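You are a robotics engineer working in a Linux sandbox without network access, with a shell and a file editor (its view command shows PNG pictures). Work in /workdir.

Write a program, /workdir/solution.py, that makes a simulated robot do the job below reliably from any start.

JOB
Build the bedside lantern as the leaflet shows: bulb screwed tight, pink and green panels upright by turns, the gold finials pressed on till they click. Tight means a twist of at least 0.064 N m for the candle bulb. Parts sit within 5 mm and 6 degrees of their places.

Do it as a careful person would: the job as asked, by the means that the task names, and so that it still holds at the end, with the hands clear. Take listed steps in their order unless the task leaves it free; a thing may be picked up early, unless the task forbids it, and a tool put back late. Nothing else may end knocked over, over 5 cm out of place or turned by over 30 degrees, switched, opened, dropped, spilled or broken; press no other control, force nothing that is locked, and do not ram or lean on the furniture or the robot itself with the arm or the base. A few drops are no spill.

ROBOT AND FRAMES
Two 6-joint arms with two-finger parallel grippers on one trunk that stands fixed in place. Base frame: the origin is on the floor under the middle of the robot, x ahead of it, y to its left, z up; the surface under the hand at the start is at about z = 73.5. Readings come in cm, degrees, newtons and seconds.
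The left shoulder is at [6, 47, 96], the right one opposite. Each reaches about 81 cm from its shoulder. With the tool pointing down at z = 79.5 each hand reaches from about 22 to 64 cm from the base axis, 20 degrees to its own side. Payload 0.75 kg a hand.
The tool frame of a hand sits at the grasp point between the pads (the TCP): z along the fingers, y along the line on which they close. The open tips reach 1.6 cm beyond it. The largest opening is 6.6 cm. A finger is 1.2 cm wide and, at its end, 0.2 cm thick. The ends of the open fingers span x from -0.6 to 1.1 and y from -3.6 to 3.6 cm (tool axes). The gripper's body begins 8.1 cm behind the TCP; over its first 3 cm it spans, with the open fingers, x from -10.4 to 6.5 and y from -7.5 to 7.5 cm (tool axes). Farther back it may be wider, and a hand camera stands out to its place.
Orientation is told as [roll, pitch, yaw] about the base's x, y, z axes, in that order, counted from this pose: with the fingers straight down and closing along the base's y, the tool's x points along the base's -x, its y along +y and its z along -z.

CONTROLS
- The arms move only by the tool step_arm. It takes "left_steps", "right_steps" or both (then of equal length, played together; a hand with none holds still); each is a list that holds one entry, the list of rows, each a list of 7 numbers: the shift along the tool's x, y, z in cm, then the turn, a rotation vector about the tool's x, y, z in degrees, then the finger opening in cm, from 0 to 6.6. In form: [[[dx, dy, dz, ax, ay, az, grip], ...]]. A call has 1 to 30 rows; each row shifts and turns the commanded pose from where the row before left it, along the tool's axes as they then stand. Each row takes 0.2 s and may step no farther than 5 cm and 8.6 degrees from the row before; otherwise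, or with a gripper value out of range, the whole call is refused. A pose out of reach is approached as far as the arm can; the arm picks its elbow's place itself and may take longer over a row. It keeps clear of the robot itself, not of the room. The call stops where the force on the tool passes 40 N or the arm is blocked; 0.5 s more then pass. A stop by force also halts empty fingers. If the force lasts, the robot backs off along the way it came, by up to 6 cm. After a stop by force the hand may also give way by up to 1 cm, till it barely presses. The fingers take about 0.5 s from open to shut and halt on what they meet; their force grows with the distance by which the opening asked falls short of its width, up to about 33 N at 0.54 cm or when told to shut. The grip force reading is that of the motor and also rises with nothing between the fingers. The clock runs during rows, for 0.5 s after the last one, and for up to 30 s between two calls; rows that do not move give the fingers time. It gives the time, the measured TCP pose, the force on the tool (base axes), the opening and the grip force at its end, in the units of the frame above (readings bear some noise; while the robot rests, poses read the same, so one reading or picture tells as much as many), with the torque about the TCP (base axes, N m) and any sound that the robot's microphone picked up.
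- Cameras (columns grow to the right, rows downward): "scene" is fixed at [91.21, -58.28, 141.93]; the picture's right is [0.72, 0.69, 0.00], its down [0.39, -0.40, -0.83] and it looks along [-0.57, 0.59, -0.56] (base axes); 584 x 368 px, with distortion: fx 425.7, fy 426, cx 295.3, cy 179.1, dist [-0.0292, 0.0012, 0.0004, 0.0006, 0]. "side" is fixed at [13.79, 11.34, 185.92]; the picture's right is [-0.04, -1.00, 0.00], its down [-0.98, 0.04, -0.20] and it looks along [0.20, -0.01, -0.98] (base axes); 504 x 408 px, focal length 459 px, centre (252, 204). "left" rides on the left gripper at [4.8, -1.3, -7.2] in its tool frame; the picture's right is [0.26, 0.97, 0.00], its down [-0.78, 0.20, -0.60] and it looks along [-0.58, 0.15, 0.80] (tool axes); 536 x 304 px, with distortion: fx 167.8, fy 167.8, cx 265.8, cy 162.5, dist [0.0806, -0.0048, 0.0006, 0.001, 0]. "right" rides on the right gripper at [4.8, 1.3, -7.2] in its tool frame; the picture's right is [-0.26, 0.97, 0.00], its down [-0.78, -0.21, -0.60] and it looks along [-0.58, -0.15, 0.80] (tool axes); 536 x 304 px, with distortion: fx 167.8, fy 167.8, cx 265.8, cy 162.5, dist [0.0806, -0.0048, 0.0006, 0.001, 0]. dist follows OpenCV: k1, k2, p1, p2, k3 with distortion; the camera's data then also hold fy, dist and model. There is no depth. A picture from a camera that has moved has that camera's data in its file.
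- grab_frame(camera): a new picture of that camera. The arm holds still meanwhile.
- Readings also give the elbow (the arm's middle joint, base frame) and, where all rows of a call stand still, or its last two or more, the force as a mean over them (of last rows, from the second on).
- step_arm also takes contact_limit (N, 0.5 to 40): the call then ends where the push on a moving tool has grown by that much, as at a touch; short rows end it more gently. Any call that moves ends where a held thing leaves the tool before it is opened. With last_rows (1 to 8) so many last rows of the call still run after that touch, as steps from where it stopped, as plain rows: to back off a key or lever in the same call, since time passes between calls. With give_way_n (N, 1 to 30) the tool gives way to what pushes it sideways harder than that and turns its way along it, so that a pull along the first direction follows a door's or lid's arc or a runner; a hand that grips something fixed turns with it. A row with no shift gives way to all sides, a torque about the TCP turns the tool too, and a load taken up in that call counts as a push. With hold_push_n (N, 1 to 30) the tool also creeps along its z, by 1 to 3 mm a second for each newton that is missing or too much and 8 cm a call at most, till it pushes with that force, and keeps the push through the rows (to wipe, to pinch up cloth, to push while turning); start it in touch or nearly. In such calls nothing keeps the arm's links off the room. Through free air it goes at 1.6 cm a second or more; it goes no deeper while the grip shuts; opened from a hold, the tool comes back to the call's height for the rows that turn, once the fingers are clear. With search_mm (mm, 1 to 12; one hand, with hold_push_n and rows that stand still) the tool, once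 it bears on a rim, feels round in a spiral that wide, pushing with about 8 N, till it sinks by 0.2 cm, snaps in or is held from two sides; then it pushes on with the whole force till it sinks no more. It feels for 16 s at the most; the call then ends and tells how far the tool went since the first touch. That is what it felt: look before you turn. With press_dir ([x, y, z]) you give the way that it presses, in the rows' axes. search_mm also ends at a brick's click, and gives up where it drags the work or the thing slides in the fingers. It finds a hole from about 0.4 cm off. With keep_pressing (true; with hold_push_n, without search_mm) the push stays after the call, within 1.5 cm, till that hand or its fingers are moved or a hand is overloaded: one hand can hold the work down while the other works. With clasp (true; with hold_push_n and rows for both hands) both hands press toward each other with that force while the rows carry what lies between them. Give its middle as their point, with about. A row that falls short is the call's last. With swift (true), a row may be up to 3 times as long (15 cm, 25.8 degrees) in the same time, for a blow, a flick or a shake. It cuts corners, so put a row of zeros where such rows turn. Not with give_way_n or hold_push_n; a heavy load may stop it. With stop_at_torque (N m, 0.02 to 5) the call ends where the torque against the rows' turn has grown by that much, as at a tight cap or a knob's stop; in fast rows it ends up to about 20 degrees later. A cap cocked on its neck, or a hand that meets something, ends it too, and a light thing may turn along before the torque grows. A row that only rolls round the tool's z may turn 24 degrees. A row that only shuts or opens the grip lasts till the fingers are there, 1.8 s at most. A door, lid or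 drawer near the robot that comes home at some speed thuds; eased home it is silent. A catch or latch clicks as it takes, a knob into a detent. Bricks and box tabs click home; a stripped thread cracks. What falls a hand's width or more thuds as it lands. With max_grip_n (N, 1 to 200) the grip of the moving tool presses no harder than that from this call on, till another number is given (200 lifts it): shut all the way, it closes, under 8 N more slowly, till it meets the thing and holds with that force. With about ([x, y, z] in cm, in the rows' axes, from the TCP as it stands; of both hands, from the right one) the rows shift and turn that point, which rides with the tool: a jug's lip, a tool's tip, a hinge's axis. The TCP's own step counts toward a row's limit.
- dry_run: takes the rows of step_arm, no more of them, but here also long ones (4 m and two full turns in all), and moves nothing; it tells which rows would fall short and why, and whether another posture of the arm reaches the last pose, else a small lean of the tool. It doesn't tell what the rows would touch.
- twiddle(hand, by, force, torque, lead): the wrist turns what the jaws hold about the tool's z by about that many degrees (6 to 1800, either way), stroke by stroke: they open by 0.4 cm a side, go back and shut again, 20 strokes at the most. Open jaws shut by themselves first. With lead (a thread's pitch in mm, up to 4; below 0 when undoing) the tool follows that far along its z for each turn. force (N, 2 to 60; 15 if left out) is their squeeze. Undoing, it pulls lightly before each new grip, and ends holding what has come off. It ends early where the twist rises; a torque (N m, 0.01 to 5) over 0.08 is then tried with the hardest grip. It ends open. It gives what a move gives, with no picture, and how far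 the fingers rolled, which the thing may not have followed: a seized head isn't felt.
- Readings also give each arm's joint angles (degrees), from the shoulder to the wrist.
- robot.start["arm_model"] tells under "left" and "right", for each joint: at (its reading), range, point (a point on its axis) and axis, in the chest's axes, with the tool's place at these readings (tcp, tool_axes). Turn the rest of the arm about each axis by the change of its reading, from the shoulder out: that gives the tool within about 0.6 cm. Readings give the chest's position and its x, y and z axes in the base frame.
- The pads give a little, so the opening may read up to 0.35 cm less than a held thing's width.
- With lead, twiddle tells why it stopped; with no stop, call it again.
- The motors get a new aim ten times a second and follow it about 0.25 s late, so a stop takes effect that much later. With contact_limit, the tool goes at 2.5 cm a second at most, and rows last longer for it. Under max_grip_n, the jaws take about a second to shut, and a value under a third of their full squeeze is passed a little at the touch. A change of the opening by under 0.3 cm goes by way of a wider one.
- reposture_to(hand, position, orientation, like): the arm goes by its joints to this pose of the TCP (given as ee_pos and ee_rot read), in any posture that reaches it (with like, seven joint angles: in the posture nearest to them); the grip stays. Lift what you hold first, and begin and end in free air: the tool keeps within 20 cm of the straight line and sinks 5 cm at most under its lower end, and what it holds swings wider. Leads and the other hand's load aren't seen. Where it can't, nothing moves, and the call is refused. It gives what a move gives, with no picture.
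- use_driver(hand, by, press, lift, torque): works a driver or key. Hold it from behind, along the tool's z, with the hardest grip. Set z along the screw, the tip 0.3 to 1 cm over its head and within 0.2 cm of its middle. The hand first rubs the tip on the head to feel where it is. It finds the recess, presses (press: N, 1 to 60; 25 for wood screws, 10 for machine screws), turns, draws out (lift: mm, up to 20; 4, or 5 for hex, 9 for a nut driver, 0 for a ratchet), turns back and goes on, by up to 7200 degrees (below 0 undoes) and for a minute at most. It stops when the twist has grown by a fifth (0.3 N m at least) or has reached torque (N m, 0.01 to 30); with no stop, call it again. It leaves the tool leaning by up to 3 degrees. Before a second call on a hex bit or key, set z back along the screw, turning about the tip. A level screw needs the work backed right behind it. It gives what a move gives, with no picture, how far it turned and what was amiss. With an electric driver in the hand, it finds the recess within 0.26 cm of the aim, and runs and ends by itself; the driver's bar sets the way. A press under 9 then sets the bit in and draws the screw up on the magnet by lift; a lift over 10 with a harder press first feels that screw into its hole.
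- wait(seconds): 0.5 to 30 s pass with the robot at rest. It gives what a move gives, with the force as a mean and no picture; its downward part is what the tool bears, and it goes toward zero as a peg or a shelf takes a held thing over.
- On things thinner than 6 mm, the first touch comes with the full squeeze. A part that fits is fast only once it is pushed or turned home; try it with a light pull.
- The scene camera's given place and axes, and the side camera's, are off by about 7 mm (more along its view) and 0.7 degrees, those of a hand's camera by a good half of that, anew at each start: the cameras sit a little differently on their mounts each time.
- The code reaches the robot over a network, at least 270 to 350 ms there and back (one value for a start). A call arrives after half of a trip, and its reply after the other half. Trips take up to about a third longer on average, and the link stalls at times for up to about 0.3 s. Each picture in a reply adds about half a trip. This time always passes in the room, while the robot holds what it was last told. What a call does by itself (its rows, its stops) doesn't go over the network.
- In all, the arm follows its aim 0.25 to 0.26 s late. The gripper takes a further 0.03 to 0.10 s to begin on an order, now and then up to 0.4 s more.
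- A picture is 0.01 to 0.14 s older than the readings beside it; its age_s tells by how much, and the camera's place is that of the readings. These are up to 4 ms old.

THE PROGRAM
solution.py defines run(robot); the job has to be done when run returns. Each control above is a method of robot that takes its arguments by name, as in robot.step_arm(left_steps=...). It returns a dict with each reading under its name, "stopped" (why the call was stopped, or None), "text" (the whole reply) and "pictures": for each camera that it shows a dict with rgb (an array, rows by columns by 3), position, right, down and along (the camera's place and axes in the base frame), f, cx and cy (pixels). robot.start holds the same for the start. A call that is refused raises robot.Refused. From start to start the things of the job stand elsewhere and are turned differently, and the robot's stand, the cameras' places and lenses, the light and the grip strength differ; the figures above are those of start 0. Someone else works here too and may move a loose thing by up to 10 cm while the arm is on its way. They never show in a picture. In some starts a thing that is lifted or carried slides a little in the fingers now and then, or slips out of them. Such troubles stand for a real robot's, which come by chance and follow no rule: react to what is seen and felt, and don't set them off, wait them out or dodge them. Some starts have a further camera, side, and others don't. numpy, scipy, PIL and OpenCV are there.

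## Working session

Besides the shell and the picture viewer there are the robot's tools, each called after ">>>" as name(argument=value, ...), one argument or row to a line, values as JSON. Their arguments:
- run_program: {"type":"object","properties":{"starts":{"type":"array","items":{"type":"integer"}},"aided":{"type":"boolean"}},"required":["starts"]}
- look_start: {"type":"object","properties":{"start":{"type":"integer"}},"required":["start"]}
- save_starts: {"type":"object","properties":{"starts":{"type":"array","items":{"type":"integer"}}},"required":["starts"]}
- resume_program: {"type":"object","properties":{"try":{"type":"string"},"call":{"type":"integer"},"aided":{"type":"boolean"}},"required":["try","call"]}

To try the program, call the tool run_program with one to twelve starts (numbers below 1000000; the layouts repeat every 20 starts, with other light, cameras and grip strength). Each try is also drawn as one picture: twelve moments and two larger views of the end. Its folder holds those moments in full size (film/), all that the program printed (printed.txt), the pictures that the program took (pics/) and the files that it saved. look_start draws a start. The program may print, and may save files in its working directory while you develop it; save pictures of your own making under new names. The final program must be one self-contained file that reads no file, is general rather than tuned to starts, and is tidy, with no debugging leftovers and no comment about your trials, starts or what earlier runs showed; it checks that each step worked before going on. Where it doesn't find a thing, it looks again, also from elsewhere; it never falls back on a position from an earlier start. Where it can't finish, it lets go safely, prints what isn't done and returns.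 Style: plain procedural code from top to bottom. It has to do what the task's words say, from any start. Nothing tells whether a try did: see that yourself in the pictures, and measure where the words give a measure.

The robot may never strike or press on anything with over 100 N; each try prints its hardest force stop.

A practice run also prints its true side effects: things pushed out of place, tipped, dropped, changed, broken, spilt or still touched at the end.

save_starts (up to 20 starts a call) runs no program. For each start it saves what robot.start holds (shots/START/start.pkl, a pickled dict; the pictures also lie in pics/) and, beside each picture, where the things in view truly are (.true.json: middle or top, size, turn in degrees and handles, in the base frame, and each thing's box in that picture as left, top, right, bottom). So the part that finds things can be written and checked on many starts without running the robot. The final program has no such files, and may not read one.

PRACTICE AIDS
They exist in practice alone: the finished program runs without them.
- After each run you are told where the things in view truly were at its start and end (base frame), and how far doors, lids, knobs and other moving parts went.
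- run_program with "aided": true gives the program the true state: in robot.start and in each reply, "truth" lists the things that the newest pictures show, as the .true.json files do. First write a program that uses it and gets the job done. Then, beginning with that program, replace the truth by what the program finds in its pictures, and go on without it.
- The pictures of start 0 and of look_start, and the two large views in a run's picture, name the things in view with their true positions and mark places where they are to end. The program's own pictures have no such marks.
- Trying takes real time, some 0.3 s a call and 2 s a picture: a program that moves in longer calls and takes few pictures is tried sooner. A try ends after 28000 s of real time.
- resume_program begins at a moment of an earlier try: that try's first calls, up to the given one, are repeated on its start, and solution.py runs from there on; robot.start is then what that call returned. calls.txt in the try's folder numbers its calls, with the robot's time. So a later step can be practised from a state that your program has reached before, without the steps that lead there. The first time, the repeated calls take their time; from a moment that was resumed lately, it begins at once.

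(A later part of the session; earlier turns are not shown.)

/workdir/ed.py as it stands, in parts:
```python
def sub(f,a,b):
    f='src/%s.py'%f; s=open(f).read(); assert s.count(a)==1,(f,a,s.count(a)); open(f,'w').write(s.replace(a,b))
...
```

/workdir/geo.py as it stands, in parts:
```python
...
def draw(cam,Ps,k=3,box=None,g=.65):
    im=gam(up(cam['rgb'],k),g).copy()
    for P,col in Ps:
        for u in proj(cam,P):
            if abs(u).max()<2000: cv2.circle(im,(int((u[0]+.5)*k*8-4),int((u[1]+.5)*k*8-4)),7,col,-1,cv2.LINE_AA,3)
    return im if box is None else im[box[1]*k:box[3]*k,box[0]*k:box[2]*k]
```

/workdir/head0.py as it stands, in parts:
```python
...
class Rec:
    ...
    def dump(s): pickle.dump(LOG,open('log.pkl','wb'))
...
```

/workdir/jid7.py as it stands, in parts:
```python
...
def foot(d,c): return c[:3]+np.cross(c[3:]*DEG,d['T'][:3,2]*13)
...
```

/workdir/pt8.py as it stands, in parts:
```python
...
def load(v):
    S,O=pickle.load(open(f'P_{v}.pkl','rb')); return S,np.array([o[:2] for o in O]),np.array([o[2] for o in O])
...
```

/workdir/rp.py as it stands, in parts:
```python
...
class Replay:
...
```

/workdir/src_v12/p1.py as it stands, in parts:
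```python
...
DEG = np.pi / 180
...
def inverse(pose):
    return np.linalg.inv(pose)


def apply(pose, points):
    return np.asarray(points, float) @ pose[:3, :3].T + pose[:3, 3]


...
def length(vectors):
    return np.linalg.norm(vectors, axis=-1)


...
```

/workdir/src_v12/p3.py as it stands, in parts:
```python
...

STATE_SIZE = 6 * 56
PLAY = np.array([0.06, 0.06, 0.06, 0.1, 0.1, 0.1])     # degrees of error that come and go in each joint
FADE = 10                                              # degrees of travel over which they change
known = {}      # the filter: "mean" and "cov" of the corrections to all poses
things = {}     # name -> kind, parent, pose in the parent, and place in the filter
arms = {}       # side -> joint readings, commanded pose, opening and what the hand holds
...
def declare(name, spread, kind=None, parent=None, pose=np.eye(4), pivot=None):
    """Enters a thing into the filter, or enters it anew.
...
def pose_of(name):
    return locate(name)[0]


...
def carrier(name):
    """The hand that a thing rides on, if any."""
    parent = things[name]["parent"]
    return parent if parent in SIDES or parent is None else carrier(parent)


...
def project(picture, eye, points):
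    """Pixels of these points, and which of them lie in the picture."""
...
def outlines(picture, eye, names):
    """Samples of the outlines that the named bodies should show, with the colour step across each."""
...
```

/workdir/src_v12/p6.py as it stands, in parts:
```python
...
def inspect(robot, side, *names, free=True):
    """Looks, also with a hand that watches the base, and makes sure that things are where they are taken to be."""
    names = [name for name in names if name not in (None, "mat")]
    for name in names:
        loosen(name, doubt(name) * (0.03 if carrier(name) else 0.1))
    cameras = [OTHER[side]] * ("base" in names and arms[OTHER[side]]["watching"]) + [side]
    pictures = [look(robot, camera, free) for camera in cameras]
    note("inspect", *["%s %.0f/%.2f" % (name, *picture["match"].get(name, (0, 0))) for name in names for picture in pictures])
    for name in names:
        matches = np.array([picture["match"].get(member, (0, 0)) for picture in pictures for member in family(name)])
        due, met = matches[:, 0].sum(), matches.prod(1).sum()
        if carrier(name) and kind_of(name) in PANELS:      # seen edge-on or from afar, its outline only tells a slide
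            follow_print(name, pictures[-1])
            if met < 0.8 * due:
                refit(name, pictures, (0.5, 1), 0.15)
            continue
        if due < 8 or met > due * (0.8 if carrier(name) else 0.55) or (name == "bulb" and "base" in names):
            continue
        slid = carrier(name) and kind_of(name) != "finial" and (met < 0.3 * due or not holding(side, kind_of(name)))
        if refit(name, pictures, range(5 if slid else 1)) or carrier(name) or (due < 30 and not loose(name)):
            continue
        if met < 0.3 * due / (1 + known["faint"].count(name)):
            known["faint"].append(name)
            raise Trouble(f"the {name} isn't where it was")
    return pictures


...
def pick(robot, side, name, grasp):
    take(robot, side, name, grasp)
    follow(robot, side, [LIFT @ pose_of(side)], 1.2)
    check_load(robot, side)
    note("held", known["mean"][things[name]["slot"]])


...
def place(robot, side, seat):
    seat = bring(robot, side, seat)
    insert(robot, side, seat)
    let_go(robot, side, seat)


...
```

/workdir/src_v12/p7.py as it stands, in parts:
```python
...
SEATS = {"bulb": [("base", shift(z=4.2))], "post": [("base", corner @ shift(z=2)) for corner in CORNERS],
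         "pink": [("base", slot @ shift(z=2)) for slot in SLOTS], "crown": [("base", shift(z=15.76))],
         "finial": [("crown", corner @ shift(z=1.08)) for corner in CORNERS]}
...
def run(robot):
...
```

View /workdir/v295.png

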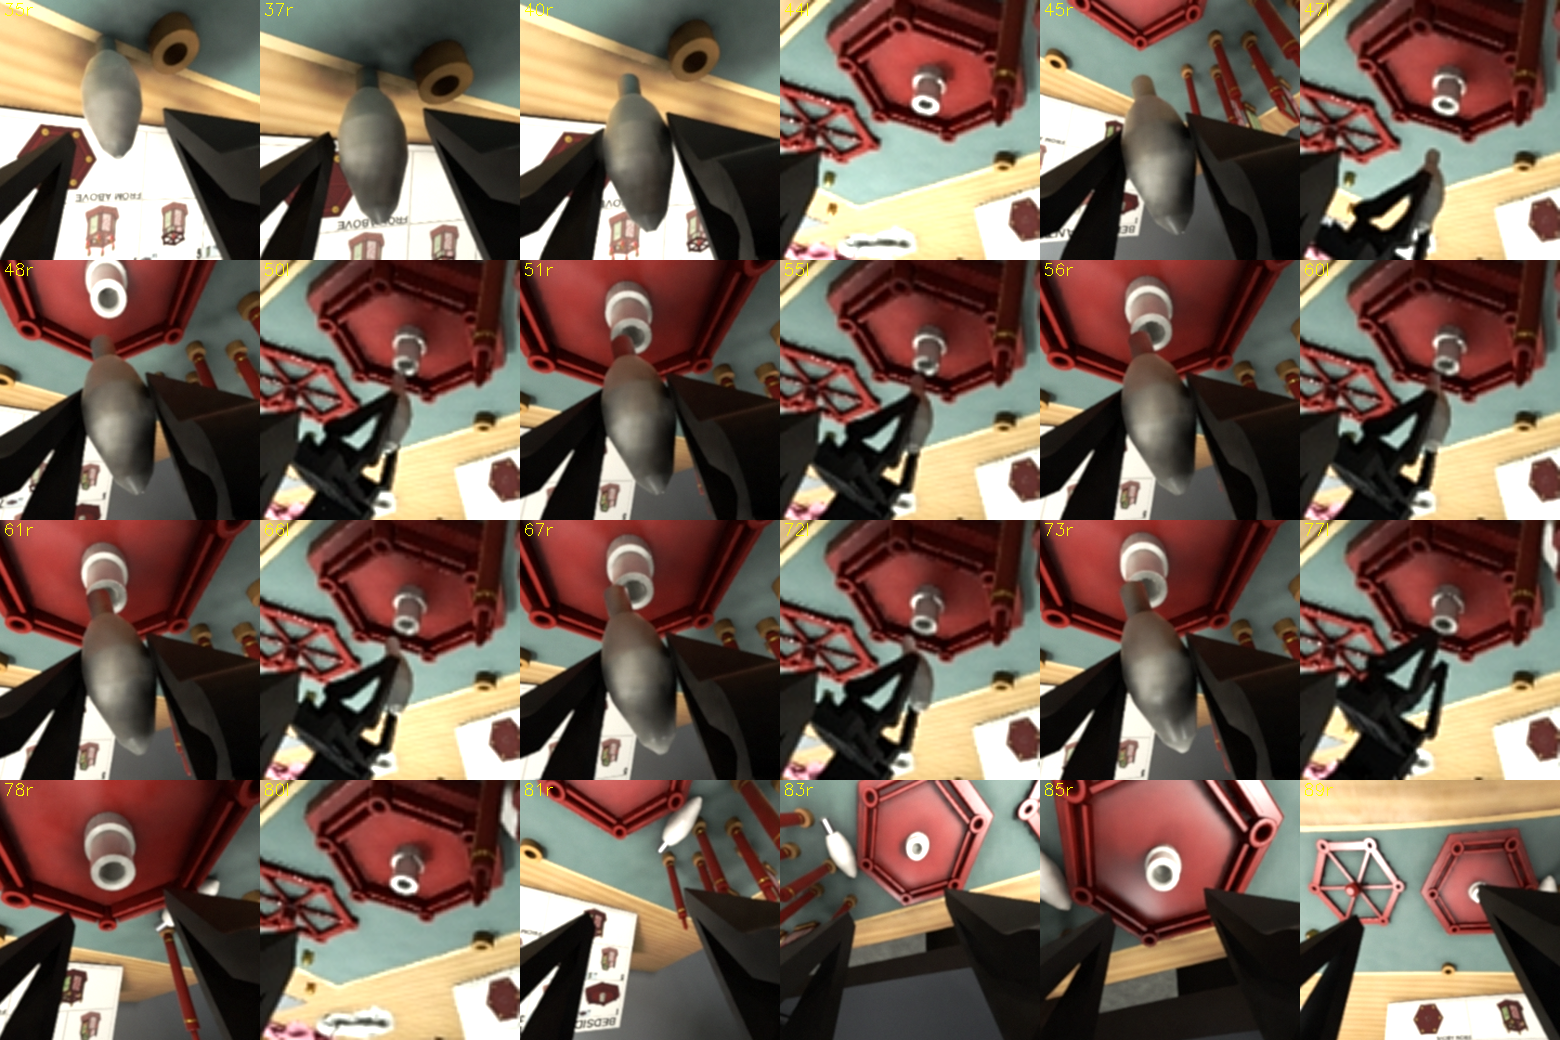

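```bash
cd /workdir; cat > t16.py <<'E'
# cache the state at the first plan of a clean try
from rp import *
import copy,sys,pickle,os
class Got(Exception): pass
dev.checkpoint=lambda:None
for f in sys.argv[1:]:
    known.clear(); things.clear(); arms.clear()
    R=Replay('runs/'+f,200)
    def nt(*a): pass
    dev.note=nt
    def pk(robot,side,name,grasp):
        pickle.dump((known,things,arms,R.k,R.T,R.op,side,name,grasp),open('st/'+f+'.pkl','wb')); raise Got()
    dev.pick=pk
    try: run(R)
    except Got: print(f,R.k,flush=True)
    except Done as e: print(f,'done',e,flush=True)
E
mkdir -p st; (OMP_NUM_THREADS=1 timeout 280 python t16.py 030_start295 030_start281 030_start282 030_start286 030_start289 029_start268 029_start274 029_start279 & OMP_NUM_THREADS=1 timeout 280 python t16.py 030_start292 030_start297 030_start298 030_start294 030_start288 029_start264 029_start276 029_start265 & wait); sed -n 140,294p src/p3.py
```

```text
030_start292 31
030_start295 30
030_start297 31
030_start281 30
030_start282 31
030_start298 30
030_start286 30
030_start294 30
030_start288 44
030_start289 58
029_start264 30
Trouble: the base isn't where it was.
029_start268 done out of step at 70
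029_start276 31
029_start265 30
029_start274 30
029_start279 30
    """For rays from origin through targets: where each first meets a body (1 at the target), and its colour."""
    nearest = np.full(len(targets), np.inf)
    colour = np.full(len(targets), COLOUR_INDEX["other"])
    for name, pose in poses.items():
        model = SHAPES[things[name]["kind"]]
        start = apply(inverse(pose), origin)
        rays = (targets - origin) @ pose[:3, :3] + 1e-12
        ends = (model["low"] - start) / rays, (model["high"] - start) / rays
        close = np.flatnonzero(np.minimum(*ends).max(1) <= np.maximum(*ends).min(1))
        for piece in model["solids"] if len(close) else ():
            slope = rays[close] @ piece["faces"][:, :3].T + 1e-12
            reach = -(piece["faces"] @ [*start, 1]) / slope
            enter, leave = np.where(slope < 0, reach, -np.inf).max(1), np.where(slope > 0, reach, np.inf).min(1)
            hit = (enter < leave) & (enter > 0) & (enter < nearest[close])
            nearest[close[hit]], colour[close[hit]] = enter[hit], piece["colour"]
    return nearest, colour


def outlines(picture, eye, names):
    """Samples of the outlines that the named bodies should show, with the colour step across each."""
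    poses = {name: pose_of(name) for name in bodies()}
    origin, columns = eye[:3, 3], []
    for k, name in enumerate(names):
        model, pose = SHAPES[things[name]["kind"]], poses[name]
        point, step, first, second = np.split(model["edges"], 4, axis=1)
        ray = point - apply(inverse(pose), origin)
        rim = (ray * first).sum(1) * (ray * second).sum(1) < 0
        rim[rim] = project(picture, eye, apply(pose, point[rim]))[1]
        across = np.cross(step[rim], unit(ray[rim]))
        normal = unit(across * np.sign((across * (first + second)[rim]).sum(1))[:, None])
        colour = np.array([piece["colour"] for piece in model["solids"]])[model["piece"][rim]]
        columns.append((np.full(rim.sum(), k), point[rim], normal, length(across), colour,
                        apply(pose, point[rim]), normal @ pose[:3, :3].T))
    owner, point, normal, span, colour, world, outward = (np.concatenate(column) for column in zip(*columns))
    pixel = 0.01 / (length(project(picture, eye, world + 0.01 * outward)[0] - project(picture, eye, world)[0]) + 1e-6)
    probes = world + np.array([-0.8, 0.8, -2.4, 2.4])[:, None, None] * outward * pixel[:, None]
    depth, seen = (result.reshape(4, -1) for result in cast(origin, probes.reshape(-1, 3), poses))
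    behind = (depth - 1) * length(world - origin)
    step = PALETTE[seen[0]] - PALETTE[seen[1]]
    step[:, 3] *= np.array([things[name]["kind"] == "finial" for name in names])[owner]
    paper = np.array([COLOUR_INDEX.get(things[name]["kind"], -1) for name in names])[owner]
    own = ((seen[0] == colour) & (behind[0] > -1.5)) | ((seen[0] == paper) & (behind[0] > -5))
    keep = own & (behind[1] > -0.6) & (length(step) > 22)
    weight = np.minimum(span / pixel, 4) / 4 * np.where((seen[0] == seen[2]) & (seen[1] == seen[3]), 1, 0.25)
    edges = {"owner": owner, "point": point, "normal": normal, "pixel": pixel, "weight": weight,
             "step": step / (length(step)[:, None] ** 2 + 1e-6), "inner": seen[0], "outer": seen[1]}
    return {key: value[keep] for key, value in edges.items()}


def place_edges(edges, names, camera):
    """The samples as they now lie, and how a change of the state would shift each across its outline."""
    eye, eye_jacobian = locate(camera)
    poses, jacobians = (np.array(column) for column in zip(*map(locate, names)))
    poses = poses[edges["owner"]]
    world = np.einsum("nij,nj->ni", poses[:, :3, :3], edges["point"]) + poses[:, :3, 3]
    outward = np.einsum("nij,nj->ni", poses[:, :3, :3], edges["normal"])
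    levers = np.hstack([outward, np.cross(world, outward)]) / edges["pixel"][:, None]
    rows = np.zeros((len(world), STATE_SIZE))
    for k, jacobian in enumerate(jacobians):
        rows[edges["owner"] == k] = levers[edges["owner"] == k] @ (jacobian - eye_jacobian)
    return eye, world, outward * edges["pixel"][:, None], rows


def seek_edges(picture, eye, world, outward, edges, radius):
    """How many pixels outward of each sample its colour step lies, and whether there is one."""
    offsets = np.linspace(-1, 1, 33) * radius[:, None]
    half = np.maximum(0.8, radius / 12)[:, None]
    probes = (world[:, None] + at[..., None] * outward[:, None] for at in (offsets - half, offsets + half))
    inner, outer = (sample(picture["chroma"], project(picture, eye, points)[0]) for points in probes)
    response = np.einsum("nsc,nc->ns", inner - outer, edges["step"])
    peaks = np.zeros_like(response)
    peaks[:, 1:-1] = response[:, 1:-1] * (response[:, 1:-1] >= np.maximum(response[:, :-2], response[:, 2:]))
    peaks /= 0.25 + np.maximum(inner[..., 2], outer[..., 2]) / 48
    best = np.argmax(np.minimum(peaks, 0.3 + 0.2 * peaks) * np.exp(-0.7 * np.linspace(-1, 1, 33) ** 2), 1)
    offset, peak = offsets[np.arange(len(world)), best], peaks[np.arange(len(world)), best]
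    inside = sample(picture["chroma"], project(picture, eye, (world + (offset[:, None] - 3) * outward)[None])[0])[0]
    return offset, (peak > 0.1) & ((edges["inner"] != COLOUR_INDEX["teal"]) | (likeness(inside, "teal") > 0.3))


def correct(picture, camera, names):
    """Corrects the filter by a picture, seeking the outlines widely at first and then ever more narrowly."""
    prior, cov = known["mean"].copy(), known["cov"]
    drift = np.inf
    for scale in (2.5, 1.6, 1.0, 0.6, 0.35, 0.2, 0, 0, 0):
        if drift > 1.5:
            edges, drift = outlines(picture, pose_of(camera), names), 0
        if len(edges["owner"]) == 0:
            return {}
        eye, world, outward, rows = place_edges(edges, names, camera)
        used = np.flatnonzero(abs(rows).sum(0) * np.diag(cov) > 0)
        rows, gain = rows[:, used], cov[:, used]
        radius = np.clip(scale * np.sqrt(abs((rows @ gain[used]) * rows).sum(1)), 2.5, 36)
        offset, found = seek_edges(picture, eye, world, outward, edges, radius)
        target, miss = offset + rows @ (known["mean"] - prior)[used], offset
        for softness in (0.6, 0.35, 0.25):
            weight = found * edges["weight"] / ((softness * radius) ** 2 + miss ** 2) / 2
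            information = rows.T @ (rows * weight[:, None])
            mix = gain @ np.linalg.inv(np.eye(len(used)) + information @ gain[used])
            change = mix @ (rows.T @ (weight * target))
            miss = target - rows @ change[used]
        known["mean"] = prior + change
        moved = np.percentile(abs(miss - offset), 99)
        drift += moved
        if radius.max() == 2.5 and moved < 0.25:
            break
    cov = cov - mix @ information @ gain.T
    known["cov"] = (cov + cov.T) / 2
    good = edges["weight"] * found * (abs(miss) < 1.2)
    due, met = (np.bincount(edges["owner"], amount, len(names)) for amount in (edges["weight"], good))
    return {name: (due[k], met[k] / due[k]) for k, name in enumerate(names) if due[k] > 0}


def prepare(picture, camera):
    smooth = cv2.GaussianBlur(picture["rgb"].astype(np.float32), (0, 0), 0.5)
    return {**picture, "camera": camera, "chroma": chroma_of(smooth)}


def take_readings(reply):
    for side in SIDES:
        arm = arms[side]
        arm["read"] = read_pose(reply, side)
        arm["opening"] = reply[side + "_opening"]
        arm["force"] = np.array(reply[side + "_contact_force"])
        set_angles(side, joints_for(side, arm["read"]))
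        for sign, mark in ((-1, "-"), (1, "+")):
            things[f"{side} finger{mark}"]["pivot"] = Y * sign * arm["opening"] / 2


def set_angles(side, angles):
    """Takes new joint readings; the play that was measured in the joints fades as they move."""
    arm, slot = arms[side], things[side + " play"]["slot"]
    kept = np.exp(-abs(angles - arm.get("angles", angles)).max() / (FADE * DEG))
    arm["angles"] = angles
    known["mean"][slot] *= kept
    known["cov"][slot] *= kept
    known["cov"][:, slot] *= kept
    loosen(side + " play", PLAY * np.sqrt(1 - kept ** 2))


def set_up(start):
    things.clear()
    known.update(mean=np.zeros(STATE_SIZE), cov=np.zeros((STATE_SIZE, STATE_SIZE)), snapped=False, busy="right",
                 done=set(), faint=[], berth=0.0)
    for side in SIDES:
        mount = inverse(read_pose(start, side)) @ camera_pose(start["pictures"][side])
        arms[side] = {"mount": mount, "held": None, "grip": 6.6, "way": np.ones(6), "aim": None, "watching": False}
        declare(side + " offset", [0.6, 0.6, 0.8, 2, 2, 3])
        declare(side + " flex", [0, 0.2, 0.2, 0.5, 0.5, 0])
        declare(side + " play", PLAY)
        declare(side + " camera", [0.35, 0.35, 0.6, 0.4, 0.4, 0.4], parent=side, pose=mount)
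        for mark in "-+":
            declare(f"{side} finger{mark}", [0, 0.02, 0, 0, 0, 0], "finger" + mark, side)
    take_readings(start)
```

```bash
cd /workdir; cat > t17.py <<'E'
# replay the bulb's carry with variants of the held model
from rp import *
import copy,sys,pickle,os
dev.checkpoint=lambda:None
D0,H0=dev.doubt,dev.hold
def variant(v):
    dev.doubt,dev.hold=D0,H0
    if v=='free':
        dev.doubt=lambda n: np.array([0.35,0,0.5,3,5,3]) if n=='bulb' and carrier(n) else D0(n)
        dev.hold=lambda s,n,p: declare(n,[0.08,0.04,0.08,2,2,2],'bulb',s,p,0.7*Z)
    if v=='free2':
        dev.doubt=lambda n: np.array([0.35,0.1,0.5,5,5,5]) if n=='bulb' and carrier(n) else D0(n)
        dev.hold=lambda s,n,p: declare(n,[0.15,0.04,0.1,3,3,3],'bulb',s,p,0.7*Z)
class Stop(Exception): pass
def go(f,v,draw=None):
    kn,th,ar,k,T,op,side,name,grasp=pickle.load(open('st/'+f+'.pkl','rb'))
    for a,b in((known,kn),(things,th),(arms,ar)): a.clear(); a.update(b)
    R=Replay('runs/'+f,k+50); R.k,R.T,R.op=k,T,op; variant(v); out=[]
    def nt(*a):
        if a[0]=='inspect' and arms[side]['held']: out.append([x for x in a[1:] if x.startswith('bulb')][-1].split('/')[1])
        if a[0]=='again' and arms[side]['held'] and a[3]>=max(.5,a[2]+.12): out.append('R')
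        if a[0]=='hover':
            ax=(inverse(pose_of(side))@pose_of('bulb'))[:3,2]; ft=pose_of(side)[:3,:3].T@(pose_of('base')[:3,:3]@(a[1]*[1,1,0]))
            out.append('| foot(tool) %.2f %.2f side %.1f pitch %.1f'%(ft[0],ft[1],np.arcsin(ax[1])/DEG,(np.arctan2(ax[0],-ax[2])-np.arctan2(grasp[2,0],-grasp[2,2]))/DEG))
            if f!='030_start295': raise Stop()
    dev.note=nt; dev.lower=lambda *a:False
    _l=dev.look
    def lk(robot,s,free=True):
        p=_l(robot,s,free)
        if draw is not None and s==side and arms[side]['held']:
            eye=pose_of(s+' camera'); e=outlines(p,eye,['bulb']); w=apply(pose_of('bulb'),e['point']); u=project(p,eye,w)[0]
            im=cv2.resize(np.clip(p['rgb'][60:260,210:330]*1.5,0,255).astype(np.uint8),None,fx=2.5,fy=2.5,interpolation=cv2.INTER_CUBIC)
            for q in u: cv2.circle(im,tuple(((q-[210,60]+.5)*2.5).astype(int).tolist()),1,(0,255,0),-1)
            draw.append(im)
        return p
    dev.look=lk
    try: pick(R,side,name,grasp); place(R,side,SEATS['bulb'][0])
    except (Stop,Done,Trouble) as e: out.append(str(e))
    dev.look=_l
    print(f[-3:],'%-5s'%v,' '.join(out),flush=True)
if __name__=='__main__':
  for f in sorted(os.listdir('st'))[int(sys.argv[1])::2]:
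    for v in sys.argv[2:]: go(f[:-4],v)
E
(OMP_NUM_THREADS=1 timeout 280 python t17.py 0 old free free2 > a0.txt 2>&1 & OMP_NUM_THREADS=1 timeout 280 python t17.py 1 old free free2 > a1.txt 2>&1 & wait); cut -c1-330 a0.txt a1.txt
```

```text
264 old   0.70 R 0.73 0.73 0.60 | foot(tool) -0.02 -0.12 side -0.2 pitch 0.8 
264 free  0.70 R 0.81 0.70 0.49 | foot(tool) -0.05 -0.13 side -0.0 pitch 1.3 
264 free2 0.88 0.89 0.75 0.56 | foot(tool) -0.05 -0.13 side -0.1 pitch 1.6 
274 old   0.39 R 0.70 0.51 0.71 | foot(tool) 0.19 -0.24 side 0.3 pitch -4.0 
274 free  0.43 R 0.80 0.73 0.59 | foot(tool) -0.26 -0.23 side 2.2 pitch 1.8 
274 free2 0.78 R 0.77 0.64 0.54 | foot(tool) -0.27 -0.27 side 2.7 pitch 1.3 
279 old   the bulb isn't where it was
279 free  the bulb isn't where it was
279 free2 the bulb isn't where it was
282 old   0.60 R 0.74 0.70 0.52 | foot(tool) 0.05 0.19 side -1.4 pitch 2.7 
282 free  0.69 R 0.65 0.69 0.57 | foot(tool) 0.03 0.15 side -0.9 pitch 2.6 
282 free2 0.80 0.67 0.60 0.42 | foot(tool) 0.23 0.11 side -1.4 pitch 2.7 
288 old   0.72 0.64 0.62 0.50 | foot(tool) 0.06 -0.08 side -0.3 pitch -0.1 
288 free  0.71 0.67 0.60 0.42 | foot(tool) 0.11 -0.00 side -1.3 pitch -0.2 
288 free2 0.71 0.61 0.66 0.49 | foot(tool) 0.12 0.00 side -1.4 pitch -0.4 
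292 old   0.78 0.61 0.58 0.60 | foot(tool) -0.12 0.05 side -0.1 pitch 0.6 
292 free  0.69 0.59 0.57 0.58 | foot(tool) -0.14 0.03 side 0.2 pitch 0.7 
292 free2 0.69 0.66 0.63 0.59 | foot(tool) -0.17 0.07 side 0.2 pitch 1.3 
295 old   0.34 R 0.56 0.44 0.39 | foot(tool) 0.01 -0.09 side 0.5 pitch 3.8 0.41 | foot(tool) -0.14 -0.11 side 0.5 pitch 3.9 0.32 | foot(tool) 0.11 -0.03 side 0.5 pitch 3.8 0.36 | foot(tool) -0.07 -0.04 side 0.5 pitch 4.4 0.29 | foot(tool) -0.15 0.15 side 0.5 pitch 5.1 0.02 | foot(tool) -0.46 0.02 side 0.5 pitch 5.0 
295 free  0.31 R 0.48 0.45 0.39 | foot(tool) -0.08 -0.16 side 2.0 pitch 4.8 0.37 | foot(tool) -0.21 -0.23 side 2.2 pitch 4.5 0.36 | foot(tool) 0.01 -0.20 side 3.0 pitch 4.7 0.37 | foot(tool) -0.10 -0.24 side 3.0 pitch 4.1 0.35 | foot(tool) -0.11 -0.08 side 3.2 pitch 4.2 0.01 | foot(tool) -0.43 -0.20 side 3.2 pitch 4.2 
295 free2 0.87 0.58 0.52 0.41 | foot(tool) 0.02 -0.28 side 3.2 pitch 4.4 0.35 | foot(tool) -0.09 -0.33 side 3.1 pitch 4.1 0.36 | foot(tool) 0.15 -0.29 side 3.5 pitch 3.9 0.38 | foot(tool) -0.00 -0.31 side 3.6 pitch 3.5 0.28 | foot(tool) -0.05 -0.15 side 3.8 pitch 4.0 0.06 | foot(tool) -0.41 -0.23 side 3.6 pitch 4.5 
298 old   0.56 R 0.68 0.70 0.52 | foot(tool) -0.00 -0.02 side 0.7 pitch 2.1 
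298 free  0.76 0.81 0.74 0.63 | foot(tool) 0.08 -0.10 side 1.5 pitch 1.9 
298 free2 0.81 0.69 0.76 0.50 | foot(tool) 0.04 -0.06 side 1.2 pitch 2.3 
265 old   0.00 out of step at 48
265 free  0.00 out of step at 48
265 free2 0.00 out of step at 48
276 old   0.86 0.77 0.66 0.56 | foot(tool) 0.01 -0.01 side 0.1 pitch -0.0 
276 free  0.94 0.83 0.71 0.53 | foot(tool) -0.06 -0.07 side 1.0 pitch 0.9 
276 free2 0.94 0.87 0.78 0.55 | foot(tool) -0.09 -0.06 side 1.1 pitch 1.2 
281 old   out of step at 33
281 free  out of step at 33
281 free2 out of step at 33
286 old   0.56 0.68 0.45 0.50 | foot(tool) -0.05 0.01 side 0.6 pitch 0.6 
286 free  0.62 0.69 0.58 0.56 | foot(tool) -0.15 -0.04 side 1.8 pitch 2.1 
286 free2 0.64 0.68 0.58 0.54 | foot(tool) -0.10 -0.02 side 1.2 pitch 1.0 
289 old   0.62 0.74 0.81 0.64 | foot(tool) 0.12 -0.11 side -0.5 pitch -0.0 
289 free  0.67 R 0.70 0.75 0.60 | foot(tool) 0.15 -0.01 side -1.7 pitch -0.7 
289 free2 0.75 0.70 0.76 0.61 | foot(tool) 0.16 -0.01 side -1.5 pitch -0.6 
294 old   0.82 0.70 0.53 0.51 | foot(tool) -0.04 -0.06 side 0.0 pitch 0.2 
294 free  0.70 0.62 0.63 0.51 | foot(tool) -0.08 -0.01 side -0.5 pitch 0.7 
294 free2 0.82 0.74 0.59 0.63 | foot(tool) 0.10 -0.09 side -0.4 pitch -2.3 
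297 old   0.50 R 0.67 0.63 0.53 | foot(tool) 0.07 0.13 side -0.3 pitch 1.4 
297 free  0.65 R 0.69 0.63 0.65 | foot(tool) 0.05 0.24 side -1.5 pitch 2.0 
297 free2 0.67 0.68 0.61 0.48 | foot(tool) -0.02 0.08 side 0.4 pitch 2.1 
```

```bash
cd /workdir; cat > t18.py <<'E'
from t17 import *
rows=[]
for f,v in [(a.split(':')) for a in sys.argv[1:]]:
    d=[]; go(f,v,d); d=(d+[d[0]*0]*6)[:6]; rows.append(np.hstack(d))
cv2.imwrite('v295b.png',np.vstack(rows)[...,::-1])
E
python t18.py 030_start295:old 030_start295:free2 | cut -c1-150
```

```text
295 old   0.34 R 0.56 0.44 0.39 | foot(tool) 0.01 -0.09 side 0.5 pitch 3.8 0.41 | foot(tool) -0.14 -0.11 side 0.5 pitch 3.9 0.32 | foot(tool) 0.11 -0.
295 free2 0.87 0.58 0.52 0.41 | foot(tool) 0.02 -0.28 side 3.2 pitch 4.4 0.35 | foot(tool) -0.09 -0.33 side 3.1 pitch 4.1 0.36 | foot(tool) 0.15 -0.29
```

View /workdir/v295b.png

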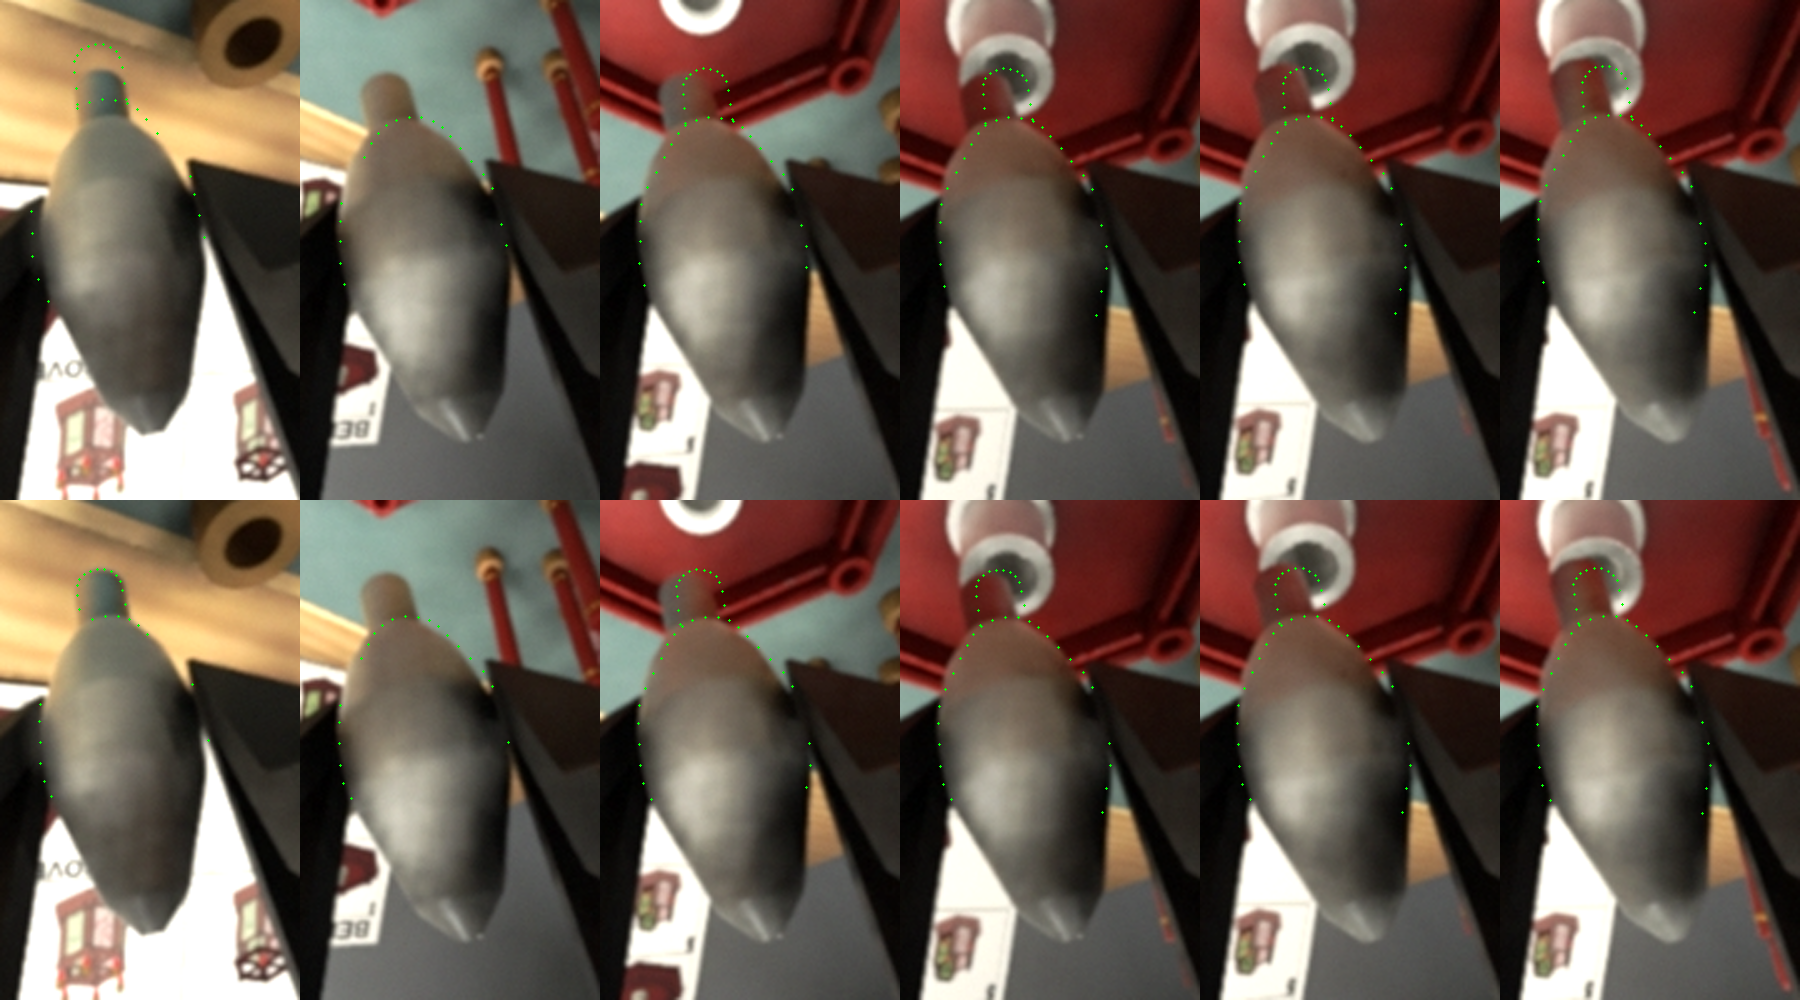

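```bash
cd /workdir; grep -n "outlines(\|seek_edges(\|def learn_from\|def agreement" src/*.py; sed -n 1,45p src/p4.py; cat > e13.py <<'E'
from ed import *
sub('p3','''    keep = own & (behind[1] > -0.6) & (length(step) > 22)
''','''    shiny = np.array([name == "bulb" and carrier(name) == picture["camera"] for name in names])[owner]
    keep = own & (behind[1] > -0.6) & ((length(step) > 22) | shiny)
''')
sub('p3','''"pixel": pixel, "weight": weight,
''','''"pixel": pixel, "weight": weight, "shiny": shiny,
''')
sub('p3','''    response = np.einsum("nsc,nc->ns", inner - outer, edges["step"])
''','''    response = np.einsum("nsc,nc->ns", inner - outer, edges["step"])
    # between the fingers the bulb mirrors what is round it, so any step of colour will do
    response[edges["shiny"]] = length((inner - outer)[edges["shiny"], :, :3]) / SHINY
''')
sub('p3','''STATE_SIZE = 6 * 56
''','''STATE_SIZE = 6 * 56
SHINY = 70
''')
E
python e13.py; python t18.py 030_start295:free2 029_start274:free2 030_start282:free2 | cut -c1-400
```

```text
src/p3.py:158:def outlines(picture, eye, names):
src/p3.py:203:def seek_edges(picture, eye, world, outward, edges, radius):
src/p3.py:225:            edges, drift = outlines(picture, pose_of(camera), names), 0
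src/p3.py:232:        offset, found = seek_edges(picture, eye, world, outward, edges, radius)
src/p4.py:127:def learn_from(picture, names=None):
src/p4.py:144:def agreement(names, pictures):
# ---------------------------------------------------------------- finding things

CELL = 0.4
GRID = np.stack(np.meshgrid(np.arange(6, 84, CELL), np.arange(-80, 80, CELL), indexing="ij"), -1)


def ring_of(radius, z, count=8, phase=0):
    angles = phase * DEG + np.arange(count) * 2 * np.pi / count
    return np.stack([radius * np.cos(angles), radius * np.sin(angles), np.full(count, z)], 1)


def frame_of(margin):
    half_x, half_y = MAT_HALF + margin
    return np.array([[sign * half_x, y, 0] for sign in (-1, 1) for y in np.linspace(-40, 40, 14)]
                    + [[x, sign * half_y, 0] for sign in (-1, 1) for x in np.linspace(-13, 13, 9)])


def paper_probes(colour):
    face = np.array([[x, 0, z] for x in (-1.8, 0, 1.8) for z in (3, 6, 9, 12)])
    rim = np.array([[x, 0, z] for x in (-2.7, 2.7) for z in (3, 6, 9, 12)] + [[x, 0, 13.2] for x in (-2, 0, 2)])
    return [(colour, 1, face), ("red", 0.5, rim), ("red", -0.5, rim * [1.45, 1, 1])]


# For each kind: a colour, whether it is due (+) or not (-), and the points where that holds.
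PROBES = {
    "mat": [("teal", 0.5, frame_of(-0.6)), ("teal", 0.5, frame_of(-2)),
            ("teal", -0.5, frame_of(0.6)), ("teal", -0.5, frame_of(2))],
    "base": [("red", 0.5, ring_of(9.6, 2, 6)), ("red", 0.5, ring_of(4.5, 2, 6)), ("red", -0.5, ring_of(10, 2, 6, 30)),
             ("white", 0.5, ring_of(1, 5))],
    "crown": [("red", 0.5, ring_of(8.5, 1, 6)), ("red", 0.5, ring_of(6.9, 1, 6, 30)),
              ("red", -0.5, ring_of(4.4, 1, 6, 30)), ("red", -0.5, ring_of(8.6, 1, 6, 30))],
    "pink": paper_probes("pink"),
    "green": paper_probes("green"),
    "post": [("red", 1, np.array([[0, 0, z] for z in (4, 6, 8, 10, 12)])),
             ("red", -0.7, np.vstack([ring_of(1.6, z) for z in (4, 8, 12)]))],
    "bulb": [("white", 1, np.vstack([ring_of(0.7, z, 4) for z in (4.5, 6, 7.5)])),
             ("white", -1, np.vstack([ring_of(3.2, z) for z in (4.5, 6)]))],
    "ring": [("wood", 1, ring_of(1.1, 1.5)), ("wood", -0.6, ring_of(0.2, 1.5, 3)), ("wood", -0.4, ring_of(2.2, 1.5))],
    "finial": [("gold", 1, np.vstack([ring_of(0.4, z, 4) for z in (0.5, 1.5)])), ("gold", -1, ring_of(1.9, 1))],
}


def turned(first, last, step, pose=np.eye(4)):
    return [spin(angle) @ pose for angle in np.arange(first, last, step)]

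295 free2 0.84 0.29 0.38 0.37 | foot(tool) 0.05 -0.27 side 3.0 pitch 4.0 0.37 | foot(tool) -0.06 -0.42 side 4.2 pitch 3.4 0.35 | foot(tool) 0.26 -0.19 side 4.9 pitch 3.0 0.49 | foot(tool) -0.12 -0.99 side 7.0 pitch 2.7 0.47 | foot(tool) -0.17 -0.59 side 7.3 pitch 2.1 0.11 | foot(tool) -0.16 -0.85 side 7.3 pitch 2.2 
274 free2 0.68 0.65 0.64 0.76 | foot(tool) -0.14 -0.21 side 1.3 pitch 1.3 
282 free2 0.81 0.75 0.73 0.80 | foot(tool) 0.22 0.08 side -0.9 pitch 2.2 
```

View /workdir/v295b.png

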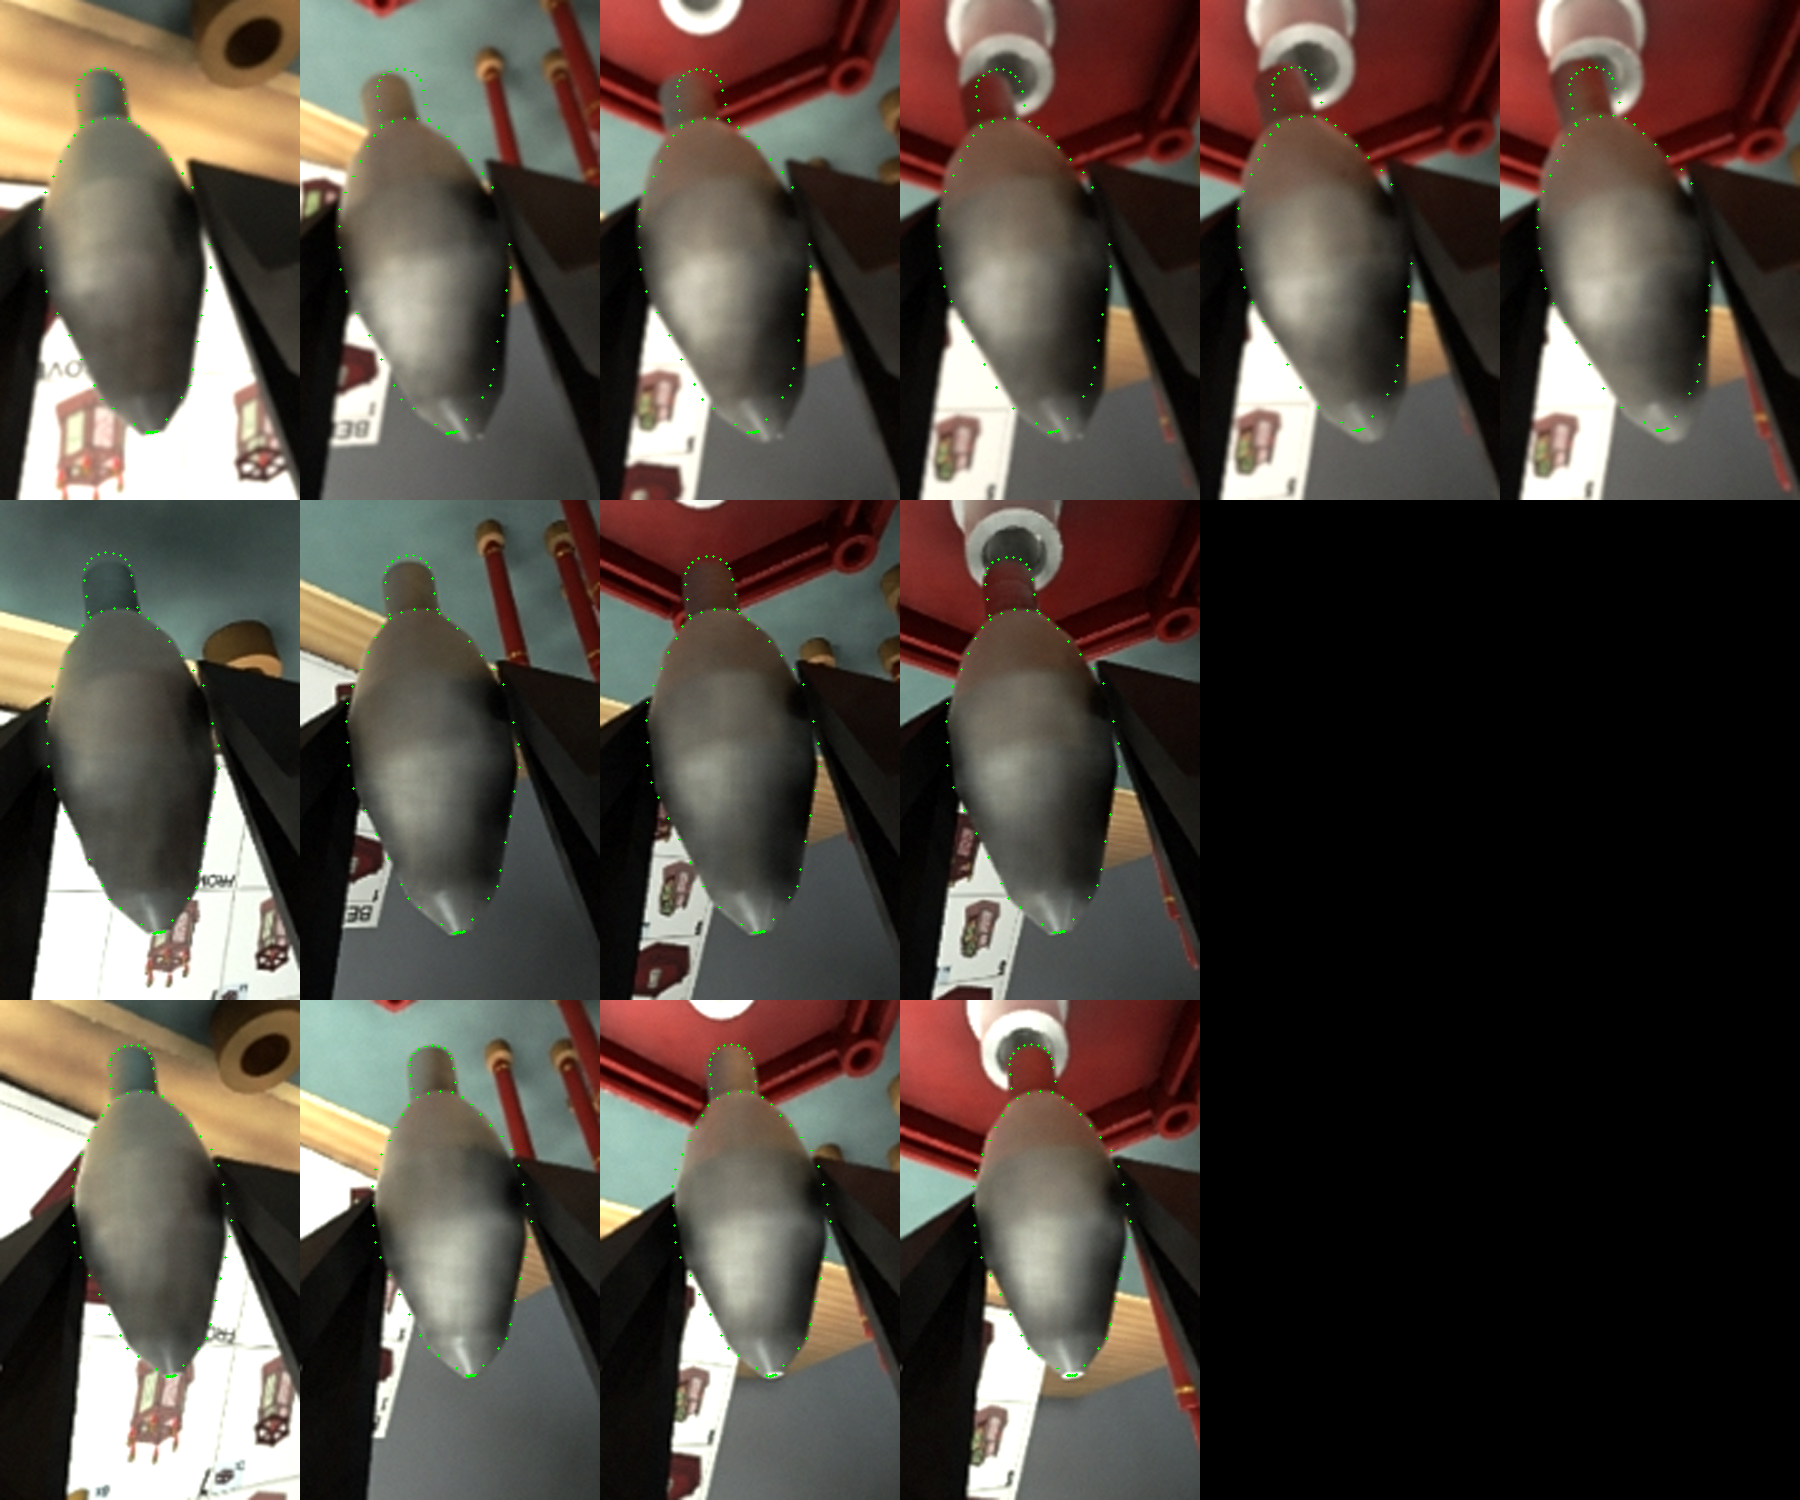

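```bash
cd /workdir; sed -n 122,160p src/p4.py; cat > e14.py <<'E'
from ed import *
sub('p6','''        if due < 8 or met > due * (0.8 if carrier(name) else 0.55) or (name == "bulb" and "base" in names):
            continue
''','''        seated = name == "bulb" and "base" in names and not carrier(name)
        if due < 8 or met > due * (0.8 if carrier(name) else 0.55) or seated:
            continue
''')
E
python e14.py; python t18.py 030_start295:free2 030_start295:free | cut -c1-500
```

```text
        cell = np.unravel_index(np.argmax(score), score.shape)
        yield shift(*GRID[cell], ground(GRID[cell])) @ rests[choice[cell]]
        score[length(GRID - GRID[cell]) < max(2.0, SHAPES[kind]["high"][0])] = 0


def learn_from(picture, names=None):
    side = picture["camera"]
    recall(picture)
    names = [name for name in names or bodies() if "finger" not in name or carrier(name) == side]
    return correct(picture, side + " camera", names)


def snapshot():
    return known["mean"].copy(), known["cov"].copy(), dict(things)


def go_back(saved):
    known["mean"], known["cov"] = saved[0].copy(), saved[1].copy()
    things.clear()
    things.update(saved[2])


def agreement(names, pictures):
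    """How much outline of these things the pictures should show, and the share of it that they do."""
    saved = snapshot()
    matches = [match for picture in pictures for match in learn_from(picture, names).values()]
    go_back(saved)
    due = sum(amount for amount, _ in matches)
    return due, sum(amount * share for amount, share in matches) / (due + 5)


def shows_paper(name, pictures, least=0.0):
    """Whether a panel's paper has its own colour in these pictures, on at least this share of what is in view."""
    points = apply(pose_of(name), [[x, 0, z] for x in np.linspace(-2, 2, 5) for z in np.linspace(2, 12, 11)])
    votes, in_view = dict.fromkeys(PANELS, 0), 0
    for picture in pictures:
        recall(picture)
        origin = picture["eye"][:3, 3]
        pixels, inside = project(picture, picture["eye"], points[None])
295 free2 0.84 0.29 R 0.65 0.76 | foot(tool) 0.10 -0.64 side 6.9 pitch 3.1 0.51 R | foot(tool) 0.14 -0.79 side 7.6 pitch 2.1 0.52 | foot(tool) 0.44 -0.50 side 7.7 pitch 1.8 0.47 R | foot(tool) 0.61 -1.16 side 8.3 pitch -3.4 0.47 | foot(tool) 0.50 -0.72 side 8.3 pitch -3.5 0.13 | foot(tool) 0.52 -0.99 side 8.3 pitch -3.4 
295 free  0.42 R 0.31 R 0.73 0.71 | foot(tool) 0.09 -0.63 side 6.8 pitch 3.0 0.44 R | foot(tool) 0.13 -0.82 side 7.9 pitch 2.6 0.56 | foot(tool) 0.45 -0.54 side 7.9 pitch 2.1 0.52 | foot(tool) 0.17 -1.01 side 8.3 pitch 1.4 0.46 | foot(tool) 0.08 -0.58 side 8.5 pitch 1.0 0.20 | foot(tool) 0.10 -0.84 side 8.5 pitch 1.2 
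```

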